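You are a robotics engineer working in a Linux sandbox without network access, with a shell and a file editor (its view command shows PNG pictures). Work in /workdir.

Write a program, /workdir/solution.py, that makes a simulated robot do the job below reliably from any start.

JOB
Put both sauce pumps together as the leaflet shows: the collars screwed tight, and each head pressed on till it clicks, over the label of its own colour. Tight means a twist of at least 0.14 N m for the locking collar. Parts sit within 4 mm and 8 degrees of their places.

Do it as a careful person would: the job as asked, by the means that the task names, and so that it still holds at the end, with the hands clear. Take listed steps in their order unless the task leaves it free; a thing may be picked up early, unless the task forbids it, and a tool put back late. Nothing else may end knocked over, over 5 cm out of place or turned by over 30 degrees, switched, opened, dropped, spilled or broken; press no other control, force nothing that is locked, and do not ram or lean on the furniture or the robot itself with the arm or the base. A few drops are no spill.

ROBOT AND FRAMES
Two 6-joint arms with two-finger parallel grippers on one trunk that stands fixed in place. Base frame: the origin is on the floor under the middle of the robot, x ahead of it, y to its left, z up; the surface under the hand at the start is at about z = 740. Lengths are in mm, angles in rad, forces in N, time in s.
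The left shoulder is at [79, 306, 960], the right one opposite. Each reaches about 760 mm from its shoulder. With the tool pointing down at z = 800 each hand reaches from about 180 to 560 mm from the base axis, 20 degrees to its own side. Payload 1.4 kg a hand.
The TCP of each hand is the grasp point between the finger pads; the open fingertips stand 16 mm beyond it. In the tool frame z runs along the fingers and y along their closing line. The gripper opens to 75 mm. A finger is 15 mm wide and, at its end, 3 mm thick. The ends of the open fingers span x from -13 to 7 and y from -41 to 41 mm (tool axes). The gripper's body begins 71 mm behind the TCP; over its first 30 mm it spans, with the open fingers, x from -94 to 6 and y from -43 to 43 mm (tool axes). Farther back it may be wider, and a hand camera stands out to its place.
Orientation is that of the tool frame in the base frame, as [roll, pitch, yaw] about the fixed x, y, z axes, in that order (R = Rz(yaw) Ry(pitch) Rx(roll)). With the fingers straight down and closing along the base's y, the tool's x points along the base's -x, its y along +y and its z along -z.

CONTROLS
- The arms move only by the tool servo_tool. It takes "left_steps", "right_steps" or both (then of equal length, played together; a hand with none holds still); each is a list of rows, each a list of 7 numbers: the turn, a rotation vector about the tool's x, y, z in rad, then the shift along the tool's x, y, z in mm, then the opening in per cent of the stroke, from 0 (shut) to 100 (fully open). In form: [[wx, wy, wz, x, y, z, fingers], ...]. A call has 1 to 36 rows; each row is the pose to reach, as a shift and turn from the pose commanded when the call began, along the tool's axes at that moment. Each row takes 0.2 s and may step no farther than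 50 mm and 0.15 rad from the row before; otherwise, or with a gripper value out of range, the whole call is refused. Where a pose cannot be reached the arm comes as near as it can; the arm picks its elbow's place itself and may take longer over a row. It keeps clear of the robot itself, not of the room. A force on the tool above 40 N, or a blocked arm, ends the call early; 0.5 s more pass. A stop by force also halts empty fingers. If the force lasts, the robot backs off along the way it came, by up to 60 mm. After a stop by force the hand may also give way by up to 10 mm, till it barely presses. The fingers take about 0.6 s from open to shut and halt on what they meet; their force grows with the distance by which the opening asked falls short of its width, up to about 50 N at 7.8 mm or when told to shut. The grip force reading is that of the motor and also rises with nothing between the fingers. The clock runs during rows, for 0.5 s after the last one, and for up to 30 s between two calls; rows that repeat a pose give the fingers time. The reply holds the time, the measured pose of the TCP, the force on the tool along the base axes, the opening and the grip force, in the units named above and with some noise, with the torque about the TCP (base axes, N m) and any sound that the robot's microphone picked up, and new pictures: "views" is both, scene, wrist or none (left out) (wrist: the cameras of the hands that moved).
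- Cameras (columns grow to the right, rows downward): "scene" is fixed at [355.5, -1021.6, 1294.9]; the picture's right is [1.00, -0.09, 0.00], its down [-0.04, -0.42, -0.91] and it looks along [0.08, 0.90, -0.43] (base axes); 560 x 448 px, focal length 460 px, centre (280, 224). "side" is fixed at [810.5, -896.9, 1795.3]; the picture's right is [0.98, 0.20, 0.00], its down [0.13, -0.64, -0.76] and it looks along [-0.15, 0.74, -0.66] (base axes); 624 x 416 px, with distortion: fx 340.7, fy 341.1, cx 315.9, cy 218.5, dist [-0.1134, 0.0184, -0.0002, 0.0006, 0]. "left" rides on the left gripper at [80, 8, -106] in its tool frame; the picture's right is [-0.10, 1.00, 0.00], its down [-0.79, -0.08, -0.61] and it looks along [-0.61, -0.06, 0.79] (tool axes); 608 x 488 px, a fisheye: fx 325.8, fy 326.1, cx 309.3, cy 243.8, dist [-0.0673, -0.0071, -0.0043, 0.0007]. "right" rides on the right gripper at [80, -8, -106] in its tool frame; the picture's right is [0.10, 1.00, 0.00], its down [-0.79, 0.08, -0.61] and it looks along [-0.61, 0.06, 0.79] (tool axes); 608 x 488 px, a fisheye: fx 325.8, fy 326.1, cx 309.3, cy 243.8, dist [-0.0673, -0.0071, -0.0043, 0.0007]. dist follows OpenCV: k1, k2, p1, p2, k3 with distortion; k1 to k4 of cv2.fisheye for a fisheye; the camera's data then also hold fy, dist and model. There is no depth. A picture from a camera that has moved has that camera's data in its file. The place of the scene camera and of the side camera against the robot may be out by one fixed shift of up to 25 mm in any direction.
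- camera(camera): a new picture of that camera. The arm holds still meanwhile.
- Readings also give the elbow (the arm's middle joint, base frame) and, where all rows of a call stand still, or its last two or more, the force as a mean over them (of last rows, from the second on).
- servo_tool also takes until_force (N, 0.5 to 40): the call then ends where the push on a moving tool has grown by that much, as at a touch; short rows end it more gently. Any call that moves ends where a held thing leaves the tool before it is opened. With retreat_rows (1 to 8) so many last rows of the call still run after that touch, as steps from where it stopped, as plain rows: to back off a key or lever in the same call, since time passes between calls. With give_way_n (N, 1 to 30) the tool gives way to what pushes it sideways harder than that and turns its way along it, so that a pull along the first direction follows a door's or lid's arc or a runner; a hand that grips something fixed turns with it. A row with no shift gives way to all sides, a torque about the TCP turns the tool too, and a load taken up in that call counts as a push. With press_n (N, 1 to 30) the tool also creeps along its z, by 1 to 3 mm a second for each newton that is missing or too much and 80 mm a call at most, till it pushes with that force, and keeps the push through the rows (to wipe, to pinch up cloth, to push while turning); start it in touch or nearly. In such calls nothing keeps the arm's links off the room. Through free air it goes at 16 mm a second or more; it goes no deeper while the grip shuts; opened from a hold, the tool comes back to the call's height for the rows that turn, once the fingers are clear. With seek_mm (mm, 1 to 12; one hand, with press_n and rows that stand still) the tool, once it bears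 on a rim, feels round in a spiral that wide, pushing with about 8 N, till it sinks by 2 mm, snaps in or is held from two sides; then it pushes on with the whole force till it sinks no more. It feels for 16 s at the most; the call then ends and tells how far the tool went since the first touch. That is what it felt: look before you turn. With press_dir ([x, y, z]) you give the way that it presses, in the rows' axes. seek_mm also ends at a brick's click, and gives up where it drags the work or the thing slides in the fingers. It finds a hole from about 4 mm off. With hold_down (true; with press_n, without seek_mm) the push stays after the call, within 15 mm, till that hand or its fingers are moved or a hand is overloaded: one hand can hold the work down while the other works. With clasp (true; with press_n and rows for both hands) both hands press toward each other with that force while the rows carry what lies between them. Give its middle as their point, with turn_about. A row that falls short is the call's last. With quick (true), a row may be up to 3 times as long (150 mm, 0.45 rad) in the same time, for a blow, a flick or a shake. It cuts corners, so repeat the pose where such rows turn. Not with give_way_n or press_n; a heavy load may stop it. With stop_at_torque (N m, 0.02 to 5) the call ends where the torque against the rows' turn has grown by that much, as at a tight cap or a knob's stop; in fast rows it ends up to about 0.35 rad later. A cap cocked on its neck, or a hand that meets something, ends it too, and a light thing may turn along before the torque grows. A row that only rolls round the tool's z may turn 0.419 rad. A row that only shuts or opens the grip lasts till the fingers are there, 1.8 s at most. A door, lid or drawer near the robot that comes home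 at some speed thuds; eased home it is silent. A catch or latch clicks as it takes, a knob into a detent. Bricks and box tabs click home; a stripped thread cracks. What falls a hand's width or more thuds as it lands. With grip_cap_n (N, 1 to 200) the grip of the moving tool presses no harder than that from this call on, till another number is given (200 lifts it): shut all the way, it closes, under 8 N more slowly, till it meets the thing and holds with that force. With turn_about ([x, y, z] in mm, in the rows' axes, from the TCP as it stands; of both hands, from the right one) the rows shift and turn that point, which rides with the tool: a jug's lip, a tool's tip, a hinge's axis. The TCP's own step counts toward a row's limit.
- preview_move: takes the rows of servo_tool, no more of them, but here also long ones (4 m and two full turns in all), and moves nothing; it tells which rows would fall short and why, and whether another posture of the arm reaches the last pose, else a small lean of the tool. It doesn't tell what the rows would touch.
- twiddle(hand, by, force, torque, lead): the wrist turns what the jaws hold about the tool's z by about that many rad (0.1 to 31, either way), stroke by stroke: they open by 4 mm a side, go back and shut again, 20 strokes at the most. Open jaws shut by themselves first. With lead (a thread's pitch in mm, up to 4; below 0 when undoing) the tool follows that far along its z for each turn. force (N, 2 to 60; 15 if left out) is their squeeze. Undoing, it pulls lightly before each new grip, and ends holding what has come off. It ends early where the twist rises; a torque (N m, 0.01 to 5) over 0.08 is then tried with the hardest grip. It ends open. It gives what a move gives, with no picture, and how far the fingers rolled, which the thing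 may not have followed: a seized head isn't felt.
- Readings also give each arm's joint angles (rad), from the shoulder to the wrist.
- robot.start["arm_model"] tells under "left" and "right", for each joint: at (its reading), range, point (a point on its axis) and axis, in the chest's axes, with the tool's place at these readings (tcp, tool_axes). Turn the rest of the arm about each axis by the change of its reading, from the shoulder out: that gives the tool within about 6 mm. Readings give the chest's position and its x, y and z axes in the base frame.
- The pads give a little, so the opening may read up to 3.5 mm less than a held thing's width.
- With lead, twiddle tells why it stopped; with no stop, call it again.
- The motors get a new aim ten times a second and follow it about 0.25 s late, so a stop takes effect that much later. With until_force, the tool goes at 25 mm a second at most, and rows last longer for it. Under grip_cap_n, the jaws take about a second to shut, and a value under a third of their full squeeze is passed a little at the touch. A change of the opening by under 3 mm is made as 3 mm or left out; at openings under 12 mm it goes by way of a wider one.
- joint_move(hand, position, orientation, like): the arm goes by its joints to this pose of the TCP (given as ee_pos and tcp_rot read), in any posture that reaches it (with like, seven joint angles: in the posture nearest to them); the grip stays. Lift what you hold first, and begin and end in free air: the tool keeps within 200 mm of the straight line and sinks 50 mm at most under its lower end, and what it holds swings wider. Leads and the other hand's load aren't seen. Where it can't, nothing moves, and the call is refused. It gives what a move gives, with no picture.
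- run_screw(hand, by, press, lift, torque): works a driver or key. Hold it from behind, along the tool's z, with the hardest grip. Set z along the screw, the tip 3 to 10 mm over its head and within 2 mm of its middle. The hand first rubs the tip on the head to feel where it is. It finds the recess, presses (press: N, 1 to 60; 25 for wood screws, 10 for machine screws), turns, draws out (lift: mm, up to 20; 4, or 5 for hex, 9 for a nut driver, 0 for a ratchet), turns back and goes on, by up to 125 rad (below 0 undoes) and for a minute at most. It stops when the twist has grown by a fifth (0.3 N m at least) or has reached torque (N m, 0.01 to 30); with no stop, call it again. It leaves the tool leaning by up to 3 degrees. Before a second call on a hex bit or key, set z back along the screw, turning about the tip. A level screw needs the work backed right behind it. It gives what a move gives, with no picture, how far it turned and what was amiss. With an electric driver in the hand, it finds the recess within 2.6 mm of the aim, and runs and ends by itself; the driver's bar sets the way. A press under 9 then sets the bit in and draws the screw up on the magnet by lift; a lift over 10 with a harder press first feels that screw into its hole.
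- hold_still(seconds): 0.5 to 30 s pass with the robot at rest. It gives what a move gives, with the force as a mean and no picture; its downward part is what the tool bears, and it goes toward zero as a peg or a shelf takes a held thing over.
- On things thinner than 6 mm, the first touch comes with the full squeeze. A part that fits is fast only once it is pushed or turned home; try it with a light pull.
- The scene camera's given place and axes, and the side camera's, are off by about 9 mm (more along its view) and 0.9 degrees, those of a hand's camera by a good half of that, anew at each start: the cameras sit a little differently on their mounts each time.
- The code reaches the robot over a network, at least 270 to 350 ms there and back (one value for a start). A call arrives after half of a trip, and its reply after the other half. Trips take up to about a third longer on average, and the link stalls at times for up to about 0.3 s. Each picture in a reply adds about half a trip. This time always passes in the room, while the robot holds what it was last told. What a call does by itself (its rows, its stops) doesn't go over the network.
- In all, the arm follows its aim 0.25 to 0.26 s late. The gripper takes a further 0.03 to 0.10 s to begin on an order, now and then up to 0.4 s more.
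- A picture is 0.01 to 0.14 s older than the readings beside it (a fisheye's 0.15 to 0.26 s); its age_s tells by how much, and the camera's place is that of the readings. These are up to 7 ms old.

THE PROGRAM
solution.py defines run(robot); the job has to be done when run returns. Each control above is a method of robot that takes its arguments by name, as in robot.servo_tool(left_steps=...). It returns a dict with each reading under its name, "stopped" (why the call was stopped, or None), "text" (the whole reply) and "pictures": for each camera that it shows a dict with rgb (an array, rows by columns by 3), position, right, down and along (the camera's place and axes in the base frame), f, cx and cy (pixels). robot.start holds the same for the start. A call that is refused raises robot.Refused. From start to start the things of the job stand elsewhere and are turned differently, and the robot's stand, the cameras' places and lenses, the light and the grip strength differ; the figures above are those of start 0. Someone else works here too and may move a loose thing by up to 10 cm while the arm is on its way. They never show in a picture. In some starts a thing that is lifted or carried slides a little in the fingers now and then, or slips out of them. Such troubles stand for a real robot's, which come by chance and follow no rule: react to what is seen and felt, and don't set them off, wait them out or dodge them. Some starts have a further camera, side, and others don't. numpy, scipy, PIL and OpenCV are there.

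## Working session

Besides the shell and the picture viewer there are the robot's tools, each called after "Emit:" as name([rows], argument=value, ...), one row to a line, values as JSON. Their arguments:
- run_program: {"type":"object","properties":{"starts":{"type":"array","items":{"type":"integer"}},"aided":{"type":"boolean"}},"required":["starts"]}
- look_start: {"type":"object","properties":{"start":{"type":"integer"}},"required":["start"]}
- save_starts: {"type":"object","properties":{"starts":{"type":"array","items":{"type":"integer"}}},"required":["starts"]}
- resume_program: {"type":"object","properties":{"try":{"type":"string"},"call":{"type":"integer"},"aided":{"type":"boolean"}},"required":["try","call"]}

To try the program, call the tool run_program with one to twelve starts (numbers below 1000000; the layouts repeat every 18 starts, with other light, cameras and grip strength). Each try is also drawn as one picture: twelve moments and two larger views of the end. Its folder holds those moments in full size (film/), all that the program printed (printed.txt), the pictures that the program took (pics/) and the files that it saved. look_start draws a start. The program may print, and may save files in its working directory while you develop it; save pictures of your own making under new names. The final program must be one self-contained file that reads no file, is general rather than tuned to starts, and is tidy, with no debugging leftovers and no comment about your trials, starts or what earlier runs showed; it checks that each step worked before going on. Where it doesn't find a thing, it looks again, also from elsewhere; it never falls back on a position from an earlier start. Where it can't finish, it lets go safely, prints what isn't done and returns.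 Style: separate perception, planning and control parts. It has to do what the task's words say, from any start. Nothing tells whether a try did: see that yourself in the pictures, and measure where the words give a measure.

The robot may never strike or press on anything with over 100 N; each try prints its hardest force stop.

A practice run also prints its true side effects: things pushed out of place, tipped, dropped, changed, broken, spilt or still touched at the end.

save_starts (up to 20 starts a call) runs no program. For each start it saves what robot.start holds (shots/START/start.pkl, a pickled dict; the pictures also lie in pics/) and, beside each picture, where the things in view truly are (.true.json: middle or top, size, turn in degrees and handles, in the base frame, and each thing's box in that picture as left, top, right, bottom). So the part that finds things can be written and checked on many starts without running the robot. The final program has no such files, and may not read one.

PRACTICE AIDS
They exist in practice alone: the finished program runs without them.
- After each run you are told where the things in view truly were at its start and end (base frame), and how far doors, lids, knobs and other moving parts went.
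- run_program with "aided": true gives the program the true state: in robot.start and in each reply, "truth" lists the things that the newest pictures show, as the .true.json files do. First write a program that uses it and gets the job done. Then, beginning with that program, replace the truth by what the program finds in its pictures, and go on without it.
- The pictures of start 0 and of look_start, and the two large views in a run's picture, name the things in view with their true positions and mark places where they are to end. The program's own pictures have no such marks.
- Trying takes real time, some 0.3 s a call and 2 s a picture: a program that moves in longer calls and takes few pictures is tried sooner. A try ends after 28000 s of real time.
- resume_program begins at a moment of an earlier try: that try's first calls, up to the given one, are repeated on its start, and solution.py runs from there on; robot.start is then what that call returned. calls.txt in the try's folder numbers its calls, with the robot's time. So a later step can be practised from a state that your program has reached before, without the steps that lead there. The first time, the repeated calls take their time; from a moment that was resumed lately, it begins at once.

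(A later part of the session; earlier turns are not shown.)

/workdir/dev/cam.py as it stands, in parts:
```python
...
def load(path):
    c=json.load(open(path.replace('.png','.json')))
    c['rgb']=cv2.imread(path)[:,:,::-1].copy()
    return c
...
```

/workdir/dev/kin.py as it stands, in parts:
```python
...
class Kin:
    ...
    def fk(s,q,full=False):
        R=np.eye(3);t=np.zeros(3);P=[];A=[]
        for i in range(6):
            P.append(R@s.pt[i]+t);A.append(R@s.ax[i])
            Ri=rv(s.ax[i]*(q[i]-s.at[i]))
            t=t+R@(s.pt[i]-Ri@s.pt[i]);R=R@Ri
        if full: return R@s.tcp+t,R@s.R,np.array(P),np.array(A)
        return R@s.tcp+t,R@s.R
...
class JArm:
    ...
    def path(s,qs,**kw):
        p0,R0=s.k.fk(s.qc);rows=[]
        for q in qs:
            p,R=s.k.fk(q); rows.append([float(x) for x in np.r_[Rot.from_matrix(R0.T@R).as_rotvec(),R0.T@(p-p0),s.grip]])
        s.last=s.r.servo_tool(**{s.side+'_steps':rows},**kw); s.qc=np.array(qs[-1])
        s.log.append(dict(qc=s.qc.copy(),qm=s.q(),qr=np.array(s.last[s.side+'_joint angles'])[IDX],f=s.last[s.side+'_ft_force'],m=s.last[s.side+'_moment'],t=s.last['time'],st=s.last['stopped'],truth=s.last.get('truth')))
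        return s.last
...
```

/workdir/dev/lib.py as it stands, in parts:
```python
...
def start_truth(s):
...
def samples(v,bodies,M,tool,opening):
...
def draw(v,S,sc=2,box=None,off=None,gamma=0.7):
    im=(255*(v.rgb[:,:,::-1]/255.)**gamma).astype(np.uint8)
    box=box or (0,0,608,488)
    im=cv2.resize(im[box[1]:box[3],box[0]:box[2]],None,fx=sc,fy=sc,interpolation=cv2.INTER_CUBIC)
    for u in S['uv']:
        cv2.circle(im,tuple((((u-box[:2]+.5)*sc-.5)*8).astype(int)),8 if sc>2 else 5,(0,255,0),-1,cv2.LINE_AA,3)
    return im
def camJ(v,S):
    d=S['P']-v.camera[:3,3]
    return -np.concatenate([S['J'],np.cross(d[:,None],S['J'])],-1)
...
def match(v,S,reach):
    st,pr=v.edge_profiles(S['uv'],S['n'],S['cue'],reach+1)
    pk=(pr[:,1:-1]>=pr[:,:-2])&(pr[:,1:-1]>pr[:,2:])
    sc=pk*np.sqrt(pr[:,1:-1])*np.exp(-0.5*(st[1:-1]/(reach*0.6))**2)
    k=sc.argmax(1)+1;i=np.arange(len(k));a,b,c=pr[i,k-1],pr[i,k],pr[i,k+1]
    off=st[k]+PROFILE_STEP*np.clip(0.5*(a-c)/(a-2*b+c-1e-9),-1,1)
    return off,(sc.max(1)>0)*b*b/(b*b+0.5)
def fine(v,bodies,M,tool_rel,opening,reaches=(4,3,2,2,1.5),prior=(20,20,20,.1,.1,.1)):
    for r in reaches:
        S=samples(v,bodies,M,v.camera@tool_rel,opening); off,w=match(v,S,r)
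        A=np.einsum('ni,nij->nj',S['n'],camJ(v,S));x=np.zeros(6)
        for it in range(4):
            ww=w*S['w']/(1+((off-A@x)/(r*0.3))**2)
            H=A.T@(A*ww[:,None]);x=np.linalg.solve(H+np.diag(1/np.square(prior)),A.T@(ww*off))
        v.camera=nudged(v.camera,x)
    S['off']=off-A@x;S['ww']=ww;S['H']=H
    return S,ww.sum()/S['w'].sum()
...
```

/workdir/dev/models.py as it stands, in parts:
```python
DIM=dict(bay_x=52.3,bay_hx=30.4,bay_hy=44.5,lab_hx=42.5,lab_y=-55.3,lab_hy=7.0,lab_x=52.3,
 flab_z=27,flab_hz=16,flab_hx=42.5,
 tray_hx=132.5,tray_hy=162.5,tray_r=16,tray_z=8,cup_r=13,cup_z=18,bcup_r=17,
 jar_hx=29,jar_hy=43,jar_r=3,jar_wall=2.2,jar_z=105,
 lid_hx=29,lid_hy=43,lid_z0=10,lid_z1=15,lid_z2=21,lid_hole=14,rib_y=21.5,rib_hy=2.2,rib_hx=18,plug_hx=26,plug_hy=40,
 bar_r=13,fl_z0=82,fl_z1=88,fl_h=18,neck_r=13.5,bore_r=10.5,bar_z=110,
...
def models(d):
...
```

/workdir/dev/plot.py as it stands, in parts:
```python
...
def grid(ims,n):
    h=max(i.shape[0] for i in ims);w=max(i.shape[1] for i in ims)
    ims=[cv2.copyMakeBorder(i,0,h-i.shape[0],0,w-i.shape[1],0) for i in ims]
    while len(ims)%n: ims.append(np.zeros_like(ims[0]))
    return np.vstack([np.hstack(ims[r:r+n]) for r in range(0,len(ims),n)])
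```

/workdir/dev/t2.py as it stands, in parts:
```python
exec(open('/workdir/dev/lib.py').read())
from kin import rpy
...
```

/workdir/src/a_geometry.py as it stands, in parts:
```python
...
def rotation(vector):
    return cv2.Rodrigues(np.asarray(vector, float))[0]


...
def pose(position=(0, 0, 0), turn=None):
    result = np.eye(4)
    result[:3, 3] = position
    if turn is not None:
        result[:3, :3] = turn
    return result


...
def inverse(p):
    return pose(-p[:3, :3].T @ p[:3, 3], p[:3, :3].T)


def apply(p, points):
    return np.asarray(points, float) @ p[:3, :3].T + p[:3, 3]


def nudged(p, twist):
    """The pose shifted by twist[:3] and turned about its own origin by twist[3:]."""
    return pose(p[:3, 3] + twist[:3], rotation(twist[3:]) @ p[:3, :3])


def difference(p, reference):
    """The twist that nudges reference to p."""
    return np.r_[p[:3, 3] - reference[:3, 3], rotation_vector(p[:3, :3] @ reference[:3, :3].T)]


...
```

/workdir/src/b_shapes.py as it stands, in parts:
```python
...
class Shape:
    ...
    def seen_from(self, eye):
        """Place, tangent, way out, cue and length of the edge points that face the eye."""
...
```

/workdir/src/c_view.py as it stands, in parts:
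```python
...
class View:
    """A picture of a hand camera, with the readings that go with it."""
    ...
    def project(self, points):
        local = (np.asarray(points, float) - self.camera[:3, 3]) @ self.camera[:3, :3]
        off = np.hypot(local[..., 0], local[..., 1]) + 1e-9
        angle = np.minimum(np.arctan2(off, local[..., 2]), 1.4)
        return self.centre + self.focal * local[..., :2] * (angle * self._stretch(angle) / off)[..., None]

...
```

```bash
cd /workdir; cat > dev/t3.py <<'E'
exec(open('/workdir/dev/lib.py').read())
import os
O=pickle.load(open('dev/views0.pkl','rb'))+pickle.load(open('dev/views1.pkl','rb'))
B={st:start_truth(st) for st in (0,4,15)};B0={st:list(b) for st,b in B.items()}
D=dict(DIM);intr=np.zeros((2,6))
if os.path.exists('dev/ba.pkl'):
    cams,B,D0,intr=pickle.load(open('dev/ba.pkl','rb'));D.update(D0)
    for o,c in zip(O,cams):o['cam']=c
for a in sys.argv[2:]: D[a.split('=')[0]]=float(a.split('=')[1])
keys=[k for k in D if k not in('jar_z','lid_z2','bar_z','pis_z','col_z','head_z')]
def mkview(o,ii):
    v=View(o['pic'],o['side'],0,0);v.camera=o['cam'];v.focal=v.focal+ii[:2];v.centre=v.centre+ii[2:4];v.distortion=v.distortion+np.r_[ii[4:],0,0]/100;return v
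def dimJ(M,Ms,n,eye):
    r0=M[n].seen_from(eye);out={}
    for k,Mk in Ms.items():
        if n in Mk:
            r=Mk[n].seen_from(eye)
            if r.shape==r0.shape: out[k]=(r[:,:3]-r0[:,:3])/1e-4
    return r0,out
from scipy.spatial import cKDTree
for it in range(int(sys.argv[1])):
    M=models(D);Ms={}
    for k in keys:
        Mk=models({**D,k:D[k]+1e-4});e=np.array([200,150,300.])
        Ms[k]={n:s for n,s in Mk.items() if s.seen_from(e).shape!=M[n].seen_from(e).shape or np.abs(s.seen_from(e)-M[n].seen_from(e)).max()>0 or np.abs(s.rows-M[n].rows).max()>0}
    nb={st:len(b) for st,b in B.items()};ob={};n=len(keys)+12
    for st in B: ob[st]=n;n+=3*nb[st]
    H=np.zeros((n,n));g=np.zeros(n);back=[];tot=0
    for o in O:
        si=int(o['side']=='right');v=mkview(o,intr[si]);b=B[o['st']]
        S=samples(v,b,M,v.camera@o['rel'],75);off,w=match(v,S,2.5)
        gn=np.einsum('ni,nij->nj',S['n'],S['J']);C=np.einsum('ni,nij->nj',S['n'],camJ(v,S));A=np.zeros((len(off),n))
        for i,(nm,p) in enumerate(b):
            m=S['own']==i
            if not m.any(): continue
            A[m,ob[o['st']]+3*i:ob[o['st']]+3*i+3]=np.c_[gn[m,:2],np.cross(S['P'][m]-p[:3,3],gn[m])[:,2]]
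            r0,dj=dimJ(M,Ms,nm,apply(inverse(p),v.camera[:3,3]));idx=cKDTree(r0[:,:3]).query(apply(inverse(p),S['P'][m]))[1]
            for k,d in dj.items(): A[m,keys.index(k)]=((d[idx]@p[:3,:3].T)*gn[m]).sum(1)
        for j in range(6):
            v2=mkview(o,intr[si]+np.eye(6)[j]*.01) if 0 else None
            f,c,d=v.focal.copy(),v.centre.copy(),v.distortion.copy();e=np.eye(6)[j]*.01
            v.focal=f+e[:2];v.centre=c+e[2:4];v.distortion=d+np.r_[e[4:],0,0]/100
            A[:,len(keys)+6*si+j]=((v.project(S['P'])-S['uv'])*S['n']).sum(1)/.01
            v.focal,v.centre,v.distortion=f,c,d
        dist=np.linalg.norm(S['P']-v.camera[:3,3],axis=1)
        ww=w*S['w']/(1+(off/0.7)**2)*np.clip(250/dist,0,1.5)**4;tot+=ww.sum()
        Hc=C.T@(C*ww[:,None])+np.diag([1e-4]*3+[1]*3);Hx=C.T@(A*ww[:,None]);gc=C.T@(ww*off);Hi=np.linalg.inv(Hc)
        H+=A.T@(A*ww[:,None])-Hx.T@Hi@Hx;g+=A.T@(ww*off)-Hx.T@Hi@gc;back.append((Hi,Hx,gc));o['H']=Hc
    pr=np.r_[np.full(len(keys),1.),np.full(12,1.),np.zeros(n-12-len(keys))];r=np.zeros(n)
    for st in B:
        for i,((nm,p),(_,p0)) in enumerate(zip(B[st],B0[st])):
            d=difference(p0,p);k=ob[st]+3*i;pr[k:k+3]=[300,300,300/.017**2];r[k:k+3]=d[[0,1,5]]
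    x=np.linalg.solve(H+np.diag(pr),g+pr*r)*1.4
    for k,d in zip(keys,x): D[k]+=d
    intr+=x[len(keys):len(keys)+12].reshape(2,6)
    for st in B: B[st]=[(nm,nudged(p,np.r_[x[ob[st]+3*i:][:2],0,0,0,x[ob[st]+3*i+2]])) for i,(nm,p) in enumerate(B[st])]
    for o,(Hi,Hx,gc) in zip(O,back): o['cam']=nudged(o['cam'],Hi@(gc*1.4-Hx@x))
    print(it,round(tot),np.abs(x[:len(keys)]).max().round(2),intr.ravel(),flush=True)
    pickle.dump(([o['cam'] for o in O],B,D,intr),open('dev/ba.pkl','wb'))
print({k:round(float(x),2) for k,x in D.items()})
pickle.dump([o['H'] for o in O],open('dev/baH.pkl','wb'))
E
export OMP_NUM_THREADS=1 OPENBLAS_NUM_THREADS=1; time python3 dev/t3.py 10
```

```text
0 39438 2.44 [ 0.5   0.3  -0.47  0.17  0.31 -0.33  0.34  0.56  0.28  0.62  0.18 -0.11]
1 43443 0.95 [ 0.48  0.29 -0.54  0.1   0.38 -0.38  0.61  1.08  0.19  0.96  0.22 -0.14]
2 44341 0.92 [ 0.33  0.17 -0.59  0.11  0.39 -0.34  0.73  1.37  0.15  1.05  0.31 -0.22]
3 45009 0.82 [ 0.23  0.1  -0.6   0.3   0.38 -0.27  0.55  1.31  0.4   1.05  0.51 -0.4 ]
4 45667 0.28 [ 0.15  0.04 -0.56  0.48  0.38 -0.22  0.44  1.28  0.56  1.05  0.63 -0.51]
5 45979 0.13 [ 0.13  0.01 -0.49  0.62  0.34 -0.16  0.38  1.27  0.62  1.04  0.68 -0.55]
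6 46036 0.1 [ 0.22  0.11 -0.15  0.79  0.3  -0.1   0.31  1.21  0.66  0.96  0.68 -0.55]
7 46187 0.13 [ 0.19  0.08 -0.12  0.86  0.28 -0.07  0.26  1.18  0.71  0.91  0.69 -0.55]
8 46233 0.11 [ 0.18  0.07 -0.11  0.89  0.25 -0.04  0.26  1.17  0.72  0.88  0.69 -0.55]
9 46233 0.07 [ 0.18  0.08 -0.08  0.93  0.24 -0.03  0.29  1.22  0.69  0.87  0.68 -0.55]
{'bay_x': 52.31, 'bay_hx': 30.58, 'bay_hy': 44.66, 'lab_hx': 41.94, 'lab_y': -55.43, 'lab_hy': 6.74, 'lab_x': 52.29, 'flab_z': 27.43, 'flab_hz': 15.68, 'flab_hx': 41.83, 'tray_hx': 130.39, 'tray_hy': 162.09, 'tray_r': 15.59, 'tray_z': 12.12, 'cup_r': 12.33, 'cup_z': 18.72, 'bcup_r': 16.66, 'jar_hx': 28.3, 'jar_hy': 41.98, 'jar_r': 1.75, 'jar_wall': 1.41, 'jar_z': 105.0, 'lid_hx': 28.84, 'lid_hy': 42.9, 'lid_z0': 5.96, 'lid_z1': 13.28, 'lid_z2': 21.0, 'lid_hole': 13.55, 'rib_y': 22.84, 'rib_hy': 2.53, 'rib_hx': 15.81, 'plug_hx': 26.22, 'plug_hy': 39.94, 'bar_r': 12.65, 'fl_z0': 80.05, 'fl_z1': 87.75, 'fl_h': 17.72, 'neck_r': 12.87, 'bore_r': 10.67, 'bar_z': 110.0, 'pis_r': 9.95, 'pis_z0': 20.26, 'rod_r': 6.26, 'rod_z': 76.85, 'stub_r': 4.89, 'pis_z': 88.0, 'col_r': 18.92, 'col_z': 16.0, 'col_hole': 6.46, 'head_r': 14.83, 'head_z0': 23.52, 'head_z': 28.0, 'head_r1': 10.97, 'sp_z': 19.23, 'sp_r': 3.84, 'sp_len': 49.67, 'sp_tip': 55.52, 'sp_tipz': 9.75, 'spr_r': 7.44, 'spr_z0': 1.0, 'spr_z1': 58.19}
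real	2m31.373s
user	2m30.188s
sys	0m1.140s
```

```bash
cd /workdir; cat > dev/t4.py <<'E'
exec(open('/workdir/dev/lib.py').read())
O=pickle.load(open('dev/views0.pkl','rb'))+pickle.load(open('dev/views1.pkl','rb'))
cams,B,D,intr=pickle.load(open('dev/ba.pkl','rb'));M=models(D)
C=[(o,c) for o,c in zip(O,cams) if o['l'].get('close')]
ims=[]
for i,box in ((1,(250,90,410,230)),(3,(250,30,410,200)),(4,(230,40,440,220)),(6,(260,70,420,230)),(7,(230,50,400,290)),(8,(250,50,380,200)),(10,(260,20,400,200)),(14,(230,60,360,240))):
    o,c=C[i];ii=intr[int(o['side']=='right')];v=View(o['pic'],o['side'],0,0);v.camera=c;v.focal=v.focal+ii[:2];v.centre=v.centre+ii[2:4];v.distortion=v.distortion+np.r_[ii[4:],0,0]/100
    S=samples(v,B[0],M,c@o['rel'],75);ims.append(draw(v,S,min(480/(box[2]-box[0]),600/(box[3]-box[1])),box))
cv2.imwrite('v/a.jpg',grid(ims,4),[1,92])
E
python3 dev/t4.py
cat > dev/t5.py <<'E'
exec(open('/workdir/dev/lib.py').read())
from scipy.optimize import least_squares
O=pickle.load(open('dev/views0.pkl','rb'))+pickle.load(open('dev/views1.pkl','rb'))
cams,B,D,intr=pickle.load(open('dev/ba.pkl','rb'))
def grav(K,q):
    p,R,P,A=K.fk(q,True)
    ms=[(1,(P[1]+P[2])/2,1.2),(2,(P[2]+P[3])/2,0.9),(3,P[4],0.45),(4,P[5],0.4),(5,p+R@[-44,0,-90],0.7)]
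    return np.array([sum(m*9.81e-3*A[j]@np.cross(c-P[j],[0,0,-1]) for k,c,m in ms if k>=j) for j in range(6)])
for st in (0,4,15):
  d0=pickle.load(open(f'shots/{st}/start.pkl','rb'))
  for side in ('left','right'):
    K=Kin(d0['arm_model'][side])
    Q=[(o,c) for o,c in zip(O,cams) if o['st']==st and o['side']==side and not o['l'].get('close')]
    G=np.array([grav(K,o['l']['qm']) for o,c in Q]);rel=inverse(Q[0][0]['rel'])
    Dd=np.array([np.clip((o['l']['qc']-o['l']['qm'])/0.01,-1,1) for o,c in Q])
    def res(x,mode):
        r=[]
        for (o,c),g,dd in zip(Q,G,Dd):
            q=o['l']['qm']+x[:6]/100+(mode>0)*x[12:18]*g/100+(mode>1)*(x[18:24]*dd/100+x[24:30]*np.tanh(g/0.1)/100)
            T=pose(*K.fk(q));T=nudged(rel,np.r_[x[6:9],x[9:12]/100]).__rmatmul__(T)
            if mode>2:
                T=pose(x[30:33],rotation(x[33:36]/100))@T
            r.append(difference(c,T)*[1,1,1,250,250,250])
        return np.array(r)
    for mode in (0,1,2,3):
        s=least_squares(lambda x:np.r_[res(x,mode).ravel(),x*0.05],np.zeros(36),loss='soft_l1')
        r=res(s.x,mode);print(st,side,mode,'med',np.median(np.abs(r),0)*1.48,'off',s.x[:6],'mount',s.x[6:12],'flex',s.x[12:18] if mode else '')
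        if mode>1: print('     back',s.x[18:24],'gsign',s.x[24:30],'base',s.x[30:])
E
python3 dev/t5.py
```

```text
0 left 0 med [2.72 1.69 2.7  1.99 1.33 0.75] off [-1.59 -2.13  4.49 -4.27 -4.16  1.46] mount [-3.66 -1.75  0.41  0.01  0.32  0.46] flex 
0 left 1 med [3.01 1.5  0.96 1.23 1.15 0.71] off [-1.7  -5.18  2.84 -3.25 -4.32  1.35] mount [-3.21 -1.67  4.81 -0.15  0.23  0.49] flex [0.   0.33 0.06 2.24 1.82 0.38]
0 left 2 med [3.11 0.91 0.89 1.08 1.04 0.53] off [-1.62 -2.57  1.43 -3.76 -4.28  1.39] mount [-3.02 -1.69  3.99 -0.21  0.29  0.49] flex [0.   0.33 0.1  1.82 1.7  0.47]
     back [-0.39 -0.16 -0.2  -0.19 -0.27 -0.21] gsign [-0.   -2.57  1.43  0.37 -0.15  4.99] base [0. 0. 0. 0. 0. 0.]
0 left 3 med [0.61 0.78 0.8  0.77 0.61 0.54] off [-4.14 -0.31  1.82 -3.18 -4.77  1.74] mount [-2.81 -1.43  4.85 -0.16  0.06 -0.15] flex [ 0.    0.17 -0.5   1.56  2.41 -0.05]
     back [-0.43 -0.14 -0.12 -0.13 -0.31 -0.21] gsign [ 0.   -0.32  1.81  0.46 -0.11 -0.46] base [ 4.    6.3  -0.52 -0.18 -1.77 -3.42]
0 right 0 med [2.18 4.02 4.37 2.32 1.57 0.72] off [-3.12  5.07 -5.77  8.13 -0.56 -5.36] mount [-2.62 -4.54  1.59 -1.53 -0.35  0.56] flex 
0 right 1 med [2.03 4.54 1.84 1.94 1.69 0.76] off [ -3.1    9.8  -14.17   7.73  -0.49  -5.28] mount [-2.95 -4.43 -0.87 -1.75 -0.59  0.52] flex [ 0.   -0.57  1.76 -2.14  0.11 -0.34]
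0 right 2 med [1.6  3.14 1.29 1.18 1.46 0.5 ] off [-3.09  4.88 -7.53  8.18 -0.44 -5.3 ] mount [-2.39 -4.46 -0.3  -1.67 -0.58  0.5 ] flex [-0.   -0.55  1.86 -2.57 -1.01 -0.56]
     back [-0.53 -0.02  0.33  0.22 -0.29 -0.26] gsign [-0.    4.87 -7.54  0.02  0.13 -5.79] base [0. 0. 0. 0. 0. 0.]
0 right 3 med [0.8  0.64 0.83 1.01 0.57 0.51] off [-8.31  0.29 -0.98  7.61 -0.62 -2.67] mount [-2.03 -2.74  3.19 -0.71 -0.58  0.9 ] flex [ 0.    0.06  0.39  0.39  2.63 -0.38]
     back [-0.49 -0.22 -0.01 -0.17 -0.31 -0.24] gsign [-0.    0.29 -0.98  0.21 -0.35 -3.95] base [ 5.13  0.91 -0.42  0.88 -1.13  8.33]
4 left 0 med [1.66 1.9  2.77 1.56 1.19 1.  ] off [-0.27  1.82 -2.39  3.75  0.77 -1.63] mount [ 1.4   0.48 -4.72  0.15 -0.55  1.16] flex 
4 left 1 med [1.25 1.63 1.73 1.46 0.95 0.99] off [-0.24  2.92 -8.26  3.73  0.67 -1.67] mount [ 1.27  0.56 -4.16 -0.04 -0.68  1.09] flex [-0.   -0.14  1.12  0.31 -0.47 -0.56]
4 left 2 med [1.33 1.57 1.54 1.39 0.55 0.61] off [-0.34  1.48 -4.63  3.67  0.7  -1.75] mount [ 1.63  0.64 -5.75  0.13 -0.7   1.11] flex [-0.   -0.11  1.37 -0.41 -0.67 -0.89]
     back [-0.44 -0.17  0.02 -0.22 -0.31 -0.18] gsign [ 0.    1.48 -4.63 -0.19 -0.17 -9.72] base [0. 0. 0. 0. 0. 0.]
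4 left 3 med [0.55 1.1  0.76 0.55 0.34 0.52] off [-6.59  0.56 -0.03  3.53  0.41 -1.2 ] mount [ 2.16  0.47 -8.65  0.09 -0.11  0.81] flex [ 0.    0.04 -0.05  0.62  0.64  0.07]
     back [-0.44 -0.21 -0.11 -0.29 -0.28 -0.2 ] gsign [ 0.    0.56 -0.03 -0.05  0.15  0.83] base [ 4.84  0.76 -5.49 -0.39 -1.95 -7.09]
4 right 0 med [1.07 0.8  0.78 1.5  1.06 0.5 ] off [ 0.74 -1.28  1.56 -1.69  1.04 -4.55] mount [  4.73  -4.85 -13.1   -0.22  -0.87   1.01] flex 
4 right 1 med [0.88 0.83 0.97 1.17 0.93 0.46] off [ 0.7  -1.98 -0.28 -1.22  0.99 -4.52] mount [  4.83  -4.79 -11.21  -0.19  -1.07   0.96] flex [-0.    0.08  0.24  0.7   1.62 -0.14]
4 right 2 med [0.8  0.97 0.75 1.22 0.66 0.57] off [ 0.75 -0.93  0.02 -1.71  1.05 -4.54] mount [  5.08  -4.85 -11.86  -0.19  -0.95   1.  ] flex [-0.    0.07  0.2   0.43  1.95 -0.15]
     back [-0.47 -0.02 -0.02 -0.12 -0.22 -0.19] gsign [ 0.   -0.93  0.03  0.38 -0.27 -1.51] base [0. 0. 0. 0. 0. 0.]
4 right 3 med [0.76 0.74 0.72 0.59 0.48 0.44] off [-2.6  -0.37  0.48 -1.85  0.79 -4.96] mount [  4.71  -5.31 -12.8   -0.27  -1.17   1.15] flex [-0.    0.07  0.08  0.54  1.63  0.24]
     back [-0.52 -0.05 -0.04 -0.09 -0.29 -0.21] gsign [ 0.   -0.38  0.49  0.36  0.25  2.3 ] base [ 0.87  4.33 -0.02  0.46 -1.09  2.96]
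15 left 0 med [1.45 2.72 2.69 3.14 1.23 0.78] off [ 2.49 -2.64  4.43 -5.87  2.82  5.26] mount [ 0.42 -3.04 -9.55 -0.79 -0.91 -1.37] flex 
15 left 1 med [1.6  3.01 2.05 3.07 1.52 0.74] off [ 2.53 -4.72  8.13 -5.92  2.82  5.23] mount [ 0.58 -2.96 -8.31 -0.8  -0.68 -1.41] flex [ 0.    0.26 -0.77  1.32 -1.12 -0.39]
15 left 2 med [1.59 2.41 1.84 2.62 1.53 0.84] off [ 2.56 -2.37  4.39 -5.89  2.87  5.31] mount [ 0.74 -3.08 -8.24 -0.75 -0.85 -1.34] flex [ 0.    0.28 -0.92  1.45 -1.08 -0.73]
     back [-0.34 -0.33 -0.25 -0.19 -0.22 -0.18] gsign [-0.   -2.35  4.39  0.04  0.03 -7.6 ] base [0. 0. 0. 0. 0. 0.]
15 left 3 med [0.98 0.96 1.02 0.92 0.78 0.46] off [-3.08  1.03  1.8  -6.2   1.32  4.11] mount [-1.01 -2.49 -6.85 -0.33 -0.58 -1.09] flex [ 0.   -0.04 -0.4   0.18  1.03  0.03]
     back [-0.4  -0.14 -0.12 -0.16 -0.31 -0.15] gsign [ 0.    1.04  1.78  0.42 -0.09  0.4 ] base [ 3.63  5.59  0.9   0.08 -2.59 -3.87]
15 right 0 med [1.59 1.82 0.87 1.86 1.4  0.95] off [-0.67 -0.49  1.32 -0.14  0.34  6.33] mount [ 2.6   5.94 -3.07 -1.77  0.45 -1.24] flex 
15 right 1 med [1.62 1.52 0.73 1.69 1.21 1.  ] off [-0.73 -1.53 -4.23  0.68  0.32  6.34] mount [ 2.72  6.   -0.4  -1.7   0.18 -1.31] flex [0.   0.13 0.9  1.16 1.52 0.78]
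15 right 2 med [1.61 1.12 0.82 1.12 0.99 0.79] off [-0.65 -0.77 -1.78  0.04  0.44  6.38] mount [ 3.2   5.98 -1.58 -1.57  0.42 -1.28] flex [-0.    0.13  0.81  0.44  2.04  0.54]
     back [-0.42 -0.14 -0.06 -0.1  -0.38 -0.12] gsign [ 0.   -0.76 -1.77  0.52 -0.7   5.35] base [0. 0. 0. 0. 0. 0.]
15 right 3 med [1.22 0.98 0.68 0.68 1.26 0.71] off [-3.25 -0.18 -0.96  0.59 -0.1   6.95] mount [ 3.21  6.24 -0.4  -1.32  0.22 -1.08] flex [-0.    0.12  0.39  0.62  4.04  0.18]
     back [-0.4  -0.13 -0.05 -0.14 -0.35 -0.11] gsign [-0.   -0.17 -0.95  0.46 -0.78  1.8 ] base [ 3.14 -3.9  -0.73  0.13 -1.2   3.38]
```

View /workdir/v/a.jpg

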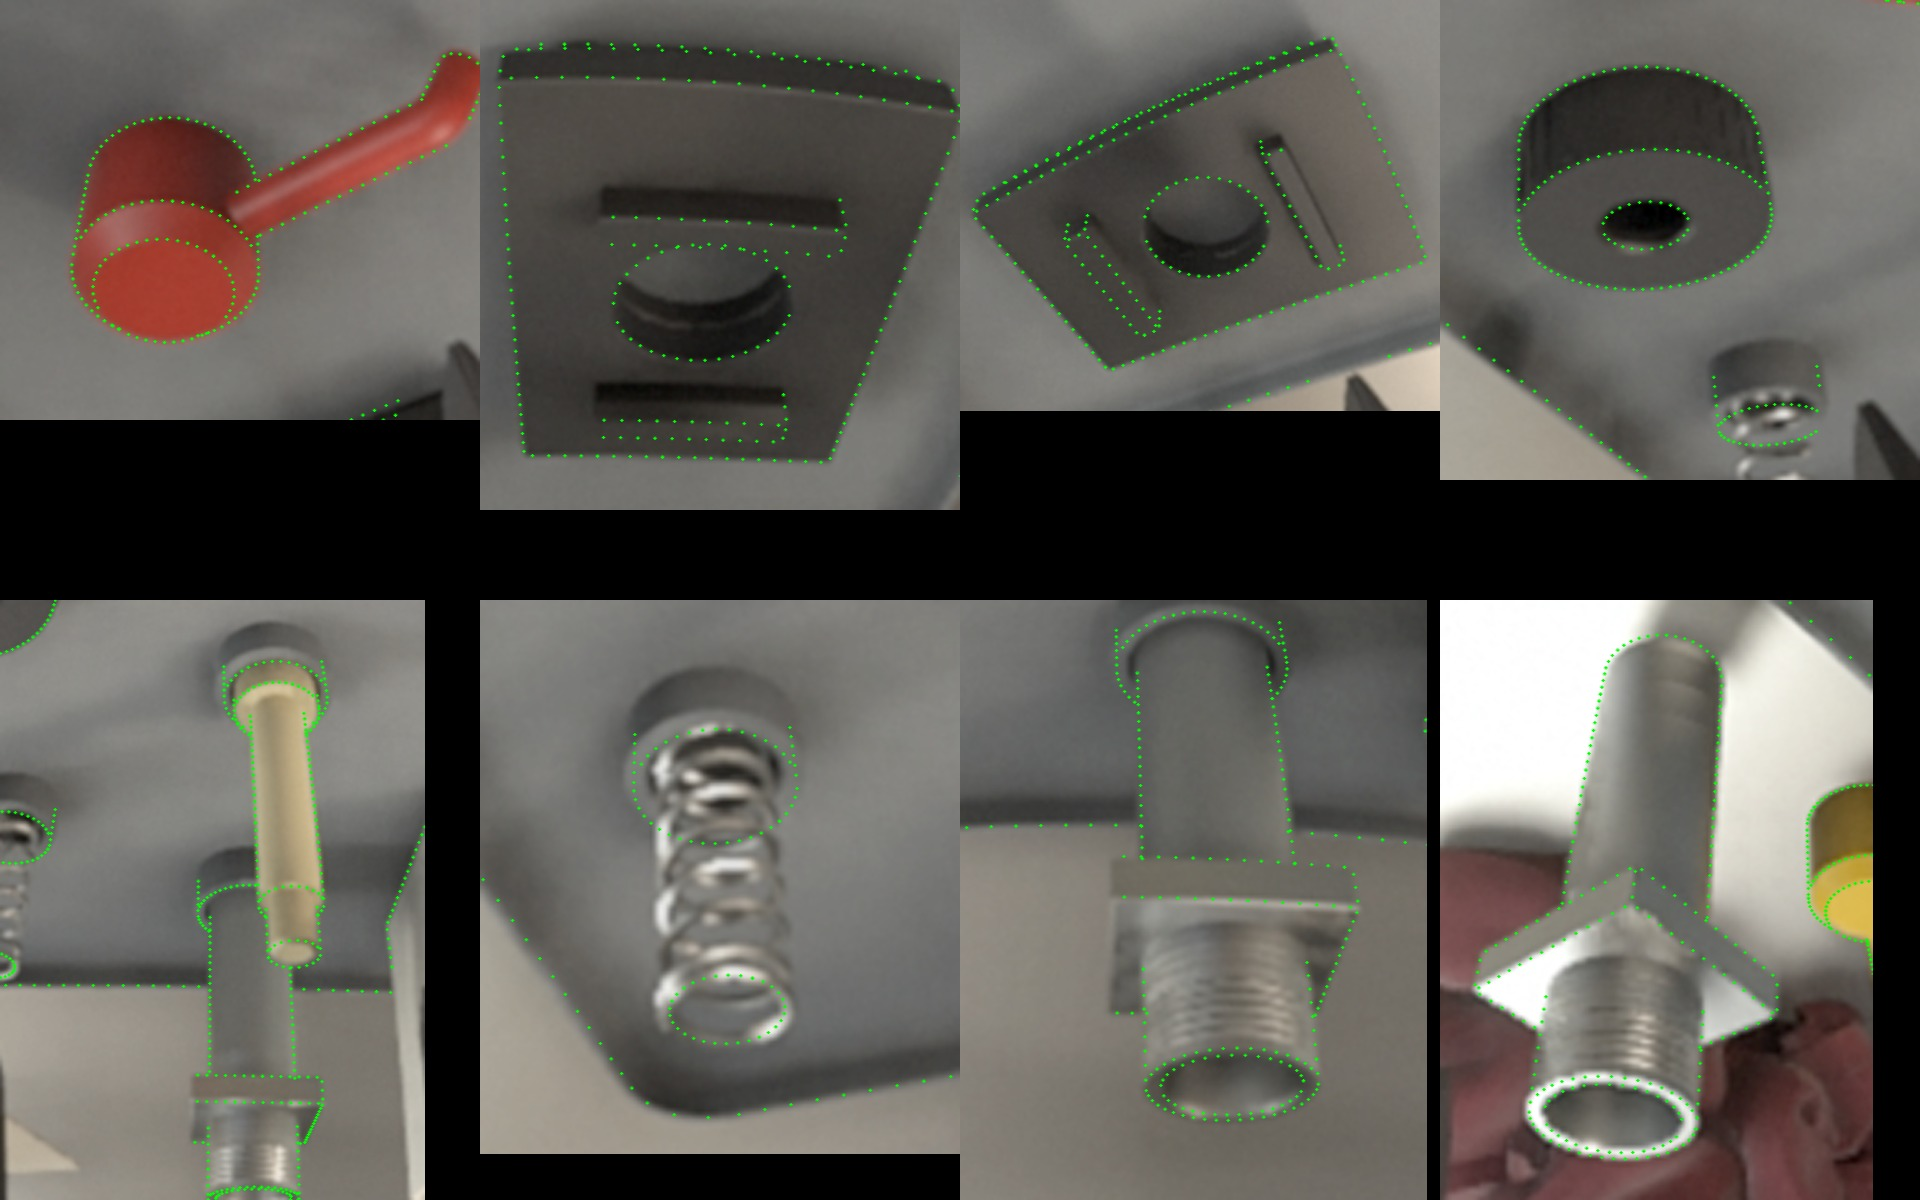

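```bash
cd /workdir; cat > dev/t6.py <<'E'
exec(open('/workdir/dev/lib.py').read())
O=pickle.load(open('dev/views0.pkl','rb'))+pickle.load(open('dev/views1.pkl','rb'))
cams,B,D,intr=pickle.load(open('dev/ba.pkl','rb'));HH=pickle.load(open('dev/baH.pkl','rb'))
exec(open('dev/t5.py').read().split('def grav')[1].split('for st in')[0].join(['def grav','']))
def feats(K,o,qoff,mount):
    q=o['l']['qm'];p,R,P,A=K.fk(q+qoff,True);T=pose(p,R)@mount;c=T[:3,3];g=grav(K,q)
    dd=np.clip((o['l']['qc']-q)/0.01,-1,1)
    tw=lambda a,P:np.r_[np.cross(a,c-P),a]
    Jq=[tw(A[j],P[j]) for j in range(6)]
    F={}
    F['off']=[(J,.05) for J in Jq]
    F['mount']=[(np.r_[a,0,0,0],6) for a in R.T]+[(np.r_[0,0,0,a],.012) for a in R.T]
    F['back']=[(J*d,.003) for J,d in zip(Jq,dd)]
    F['flex']=[(Jq[j]*g[j],s) for j,s in zip(range(1,6),(.003,.003,.02,.02,.02))]
    F['gsign']=[(Jq[j]*np.tanh(g[j]/.1),.003) for j in (3,4,5)]
    F['baset']=[(np.r_[a,0,0,0],4) for a in np.eye(3)]
    F['baser']=[(tw(a,P[0]),.012) for a in np.eye(3)[:2]]
    Rl=np.eye(3);lt=[];lr=[]
    for j in range(5):
        Rl=Rl@rotation(K.ax[j]*(q[j]+qoff[j]-K.at[j]))
        lt+=[(np.r_[a,0,0,0],1) for a in Rl.T];lr+=[(tw(a,P[j+1]),.005) for a in Rl.T]
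    F['linkt']=lt;F['linkr']=lr
    F['scale']=[(Jq[j]*(q[j]-K.at[j]),.01) for j in range(6)]
    for k in (1,2): F[f'sin{k}']=[(Jq[j]*f(k*q[j]),.005) for j in range(6) for f in (np.sin,np.cos)]
    F['lin']=[(J*d,.1) for J,d in zip(Jq,o['l']['qc']-q)]
    return T,F
sets=['off mount','off mount back','off mount back baset','off mount back baser','off mount back baset baser','off mount lin baset baser','off mount back baset baser flex','off mount back baset baser gsign','off mount back baset baser linkt','off mount back baset baser linkr','off mount back baset baser scale','off mount back baset baser sin1','off mount back baset baser sin2','off mount back baset baser flex gsign linkt linkr','off mount back baset baser flex gsign linkt linkr scale sin1 sin2']
res={s:[] for s in sets};par={s:[] for s in sets}
for st in (0,4,15):
  d0=pickle.load(open(f'shots/{st}/start.pkl','rb'))
  for side in ('left','right'):
    K=Kin(d0['arm_model'][side])
    Q=[(o,c,H) for o,c,H in zip(O,cams,HH) if o['st']==st and o['side']==side and not o['l'].get('close')]
    qoff=np.zeros(6);mount=inverse(Q[0][0]['rel'])
    for it in range(3):
        TF=[feats(K,o,qoff,mount) for o,c,H in Q];r=np.array([difference(c,T) for (o,c,H),(T,F) in zip(Q,TF)])
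        W=np.array([np.linalg.cholesky(np.linalg.inv(np.linalg.inv(H)*4+np.diag(np.square([.3,.3,.3,.0015,.0015,.0015])))).T for o,c,H in Q])
        def fit(s,loo=False):
            A=np.array([[f*sg for k in s.split() for f,sg in F[k]] for T,F in TF]).transpose(0,2,1);sg=np.array([sg for k in s.split() for f,sg in TF[0][1][k]])
            Aw=W@A;rw=np.einsum('nij,nj->ni',W,r);w=np.ones(len(r))
            for _ in range(4):
                Hs=np.einsum('n,nij,nik->njk',w,Aw,Aw);gs=np.einsum('n,nij,ni->nj',w,Aw,rw);x=np.linalg.solve(Hs.sum(0)+np.eye(len(sg)),gs.sum(0))
                w=1/(1+((rw-Aw@x)**2).sum(1)/30)
            if not loo: return x*sg
            return x*sg,np.array([r[i]-A[i]@np.linalg.solve(Hs.sum(0)-Hs[i]+np.eye(len(sg)),gs.sum(0)-gs[i]) for i in range(len(r))])
        if it<2:
            x=fit('off mount back baset baser');qoff+=x[:6];mount=nudged(mount,x[6:12])
    for s in sets:
        x,e=fit(s,True)
        tcp=np.array([(T@Q[0][0]['rel'])[:3,3]-T[:3,3] for T,F in TF]);e[:,:3]+=np.cross(e[:,3:],tcp)
        res[s].append(e);par[s].append(np.r_[x[:6]+qoff,x[6:]])
for s in sets:
    e=np.vstack(res[s])*[1,1,1,57.3,57.3,57.3];print(s.ljust(70),np.median(np.abs(e),0)*1.48,np.percentile(np.linalg.norm(e[:,:3],axis=1),90).round(2))
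np.set_printoptions(precision=4,linewidth=220)
print(np.array(par['off mount back baset baser flex'])[:,[0,1,2,3,4,5]+list(range(12,28))])
np.set_printoptions(precision=2)
for e in res[sets[-2]][:2]: print(e[9:20]*[1,1,1,57.3,57.3,57.3])
E
python3 dev/t6.py
```

```text
off mount                                                              [2.71 1.75 1.53 0.44 0.73 0.2 ] 7.44
off mount back                                                         [2.49 1.55 1.46 0.43 0.71 0.19] 7.41
off mount back baset                                                   [1.63 0.9  0.81 0.38 0.63 0.15] 3.53
off mount back baser                                                   [2.21 1.66 1.48 0.39 0.44 0.16] 7.24
off mount back baset baser                                             [0.83 0.71 0.67 0.23 0.25 0.14] 2.37
off mount lin baset baser                                              [0.85 0.77 0.58 0.23 0.25 0.13] 2.35
off mount back baset baser flex                                        [0.78 0.77 0.67 0.22 0.22 0.14] 2.29
off mount back baset baser gsign                                       [0.86 0.73 0.7  0.23 0.25 0.13] 2.24
off mount back baset baser linkt                                       [0.81 0.8  0.62 0.24 0.23 0.13] 2.37
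off mount back baset baser linkr                                       [0.89 0.76 0.62 0.23 0.23 0.13] 2.43
off mount back baset baser scale                                       [0.87 0.7  0.66 0.23 0.21 0.13] 2.3
off mount back baset baser sin1                                        [0.85 0.68 0.63 0.23 0.22 0.13] 2.27
off mount back baset baser sin2                                        [0.85 0.72 0.59 0.24 0.22 0.13] 2.24
off mount back baset baser flex gsign linkt linkr                      [0.78 0.74 0.57 0.2  0.2  0.12] 2.2
off mount back baset baser flex gsign linkt linkr scale sin1 sin2      [0.78 0.63 0.52 0.2  0.2  0.12] 2.11
[[-0.0061 -0.004   0.0138 -0.0257 -0.0477  0.0197 -0.0038 -0.0011 -0.0009 -0.0016 -0.0027 -0.0016 -1.7146  6.3558  0.576  -0.0012 -0.0163  0.0012 -0.0006  0.0097  0.0224  0.    ]
 [ 0.0004 -0.0048 -0.0004  0.0825 -0.0075 -0.0179 -0.0042 -0.0019 -0.0006 -0.0026 -0.0026 -0.0018 20.552  -1.3526 -4.0056  0.0071 -0.0073  0.0007  0.0001  0.0089  0.0171  0.0001]
 [ 0.0062  0.014   0.003   0.0304  0.0037 -0.0178 -0.0041 -0.0023 -0.0013 -0.0029 -0.0024 -0.0018  7.6927  1.2214 -4.3247 -0.0045 -0.0169 -0.0001 -0.0007  0.0042  0.0076 -0.    ]
 [ 0.0039 -0.0147  0.0187 -0.0175  0.0035 -0.0384 -0.0037 -0.0011 -0.0006 -0.0013 -0.0019 -0.0013  0.5678  0.67   -0.3086  0.003  -0.0088  0.001  -0.0005  0.0083  0.0212  0.    ]
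 [ 0.0095  0.013   0.0195 -0.0488  0.0156  0.0509 -0.0033 -0.0008 -0.0008 -0.0014 -0.0019 -0.0011 -8.0304  2.516  -0.5677 -0.0022 -0.0255  0.0003 -0.0022  0.0066  0.0098 -0.    ]
 [ 0.0031 -0.0047 -0.0044  0.0125 -0.0016  0.0613 -0.0034 -0.0012 -0.0005 -0.0017 -0.0026 -0.0008  2.6488 -3.296   0.1607 -0.0006 -0.0118  0.0011  0.0006  0.013   0.0241  0.0003]]
[[ 0.29  0.65  0.53 -0.08  0.11 -0.02]
 [ 0.43 -0.14  0.34 -0.02  0.11 -0.02]
 [ 0.13 -0.5   0.16 -0.1   0.04 -0.07]
 [ 0.87  0.27  0.13 -0.09 -0.06  0.17]
 [ 0.1  -0.19  0.34 -0.03  0.05 -0.14]
 [ 0.57 -0.2  -0.08  0.02  0.11 -0.11]
 [ 0.14  0.68  0.15  0.01 -0.06 -0.08]
 [ 0.32  0.34  0.24  0.04 -0.07 -0.03]
 [-0.65 -0.08  0.28  0.08  0.02 -0.16]
 [ 0.23  0.66  0.98  0.03  0.02 -0.03]
 [ 0.41  0.54  0.16 -0.04 -0.06  0.07]]
[[ 0.5   0.11  0.34 -0.14 -0.01 -0.  ]
 [ 0.96 -0.4   0.28 -0.2   0.03 -0.17]
 [ 0.91 -0.34  0.49  0.01  0.02 -0.13]
 [ 0.29  0.09  0.29  0.06  0.2  -0.06]
 [ 0.03  0.58  0.27  0.04  0.02  0.1 ]
 [ 0.03  0.05  0.3  -0.    0.17  0.07]
 [ 0.18 -0.07 -0.1  -0.    0.15  0.02]
 [ 0.41 -0.23 -0.06  0.04  0.19  0.04]
 [ 0.11  0.01  0.    0.04  0.24  0.09]
 [ 1.18 -0.7   0.97  0.09  0.07 -0.15]
 [ 0.99 -0.56  0.22  0.02  0.17 -0.11]]
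```

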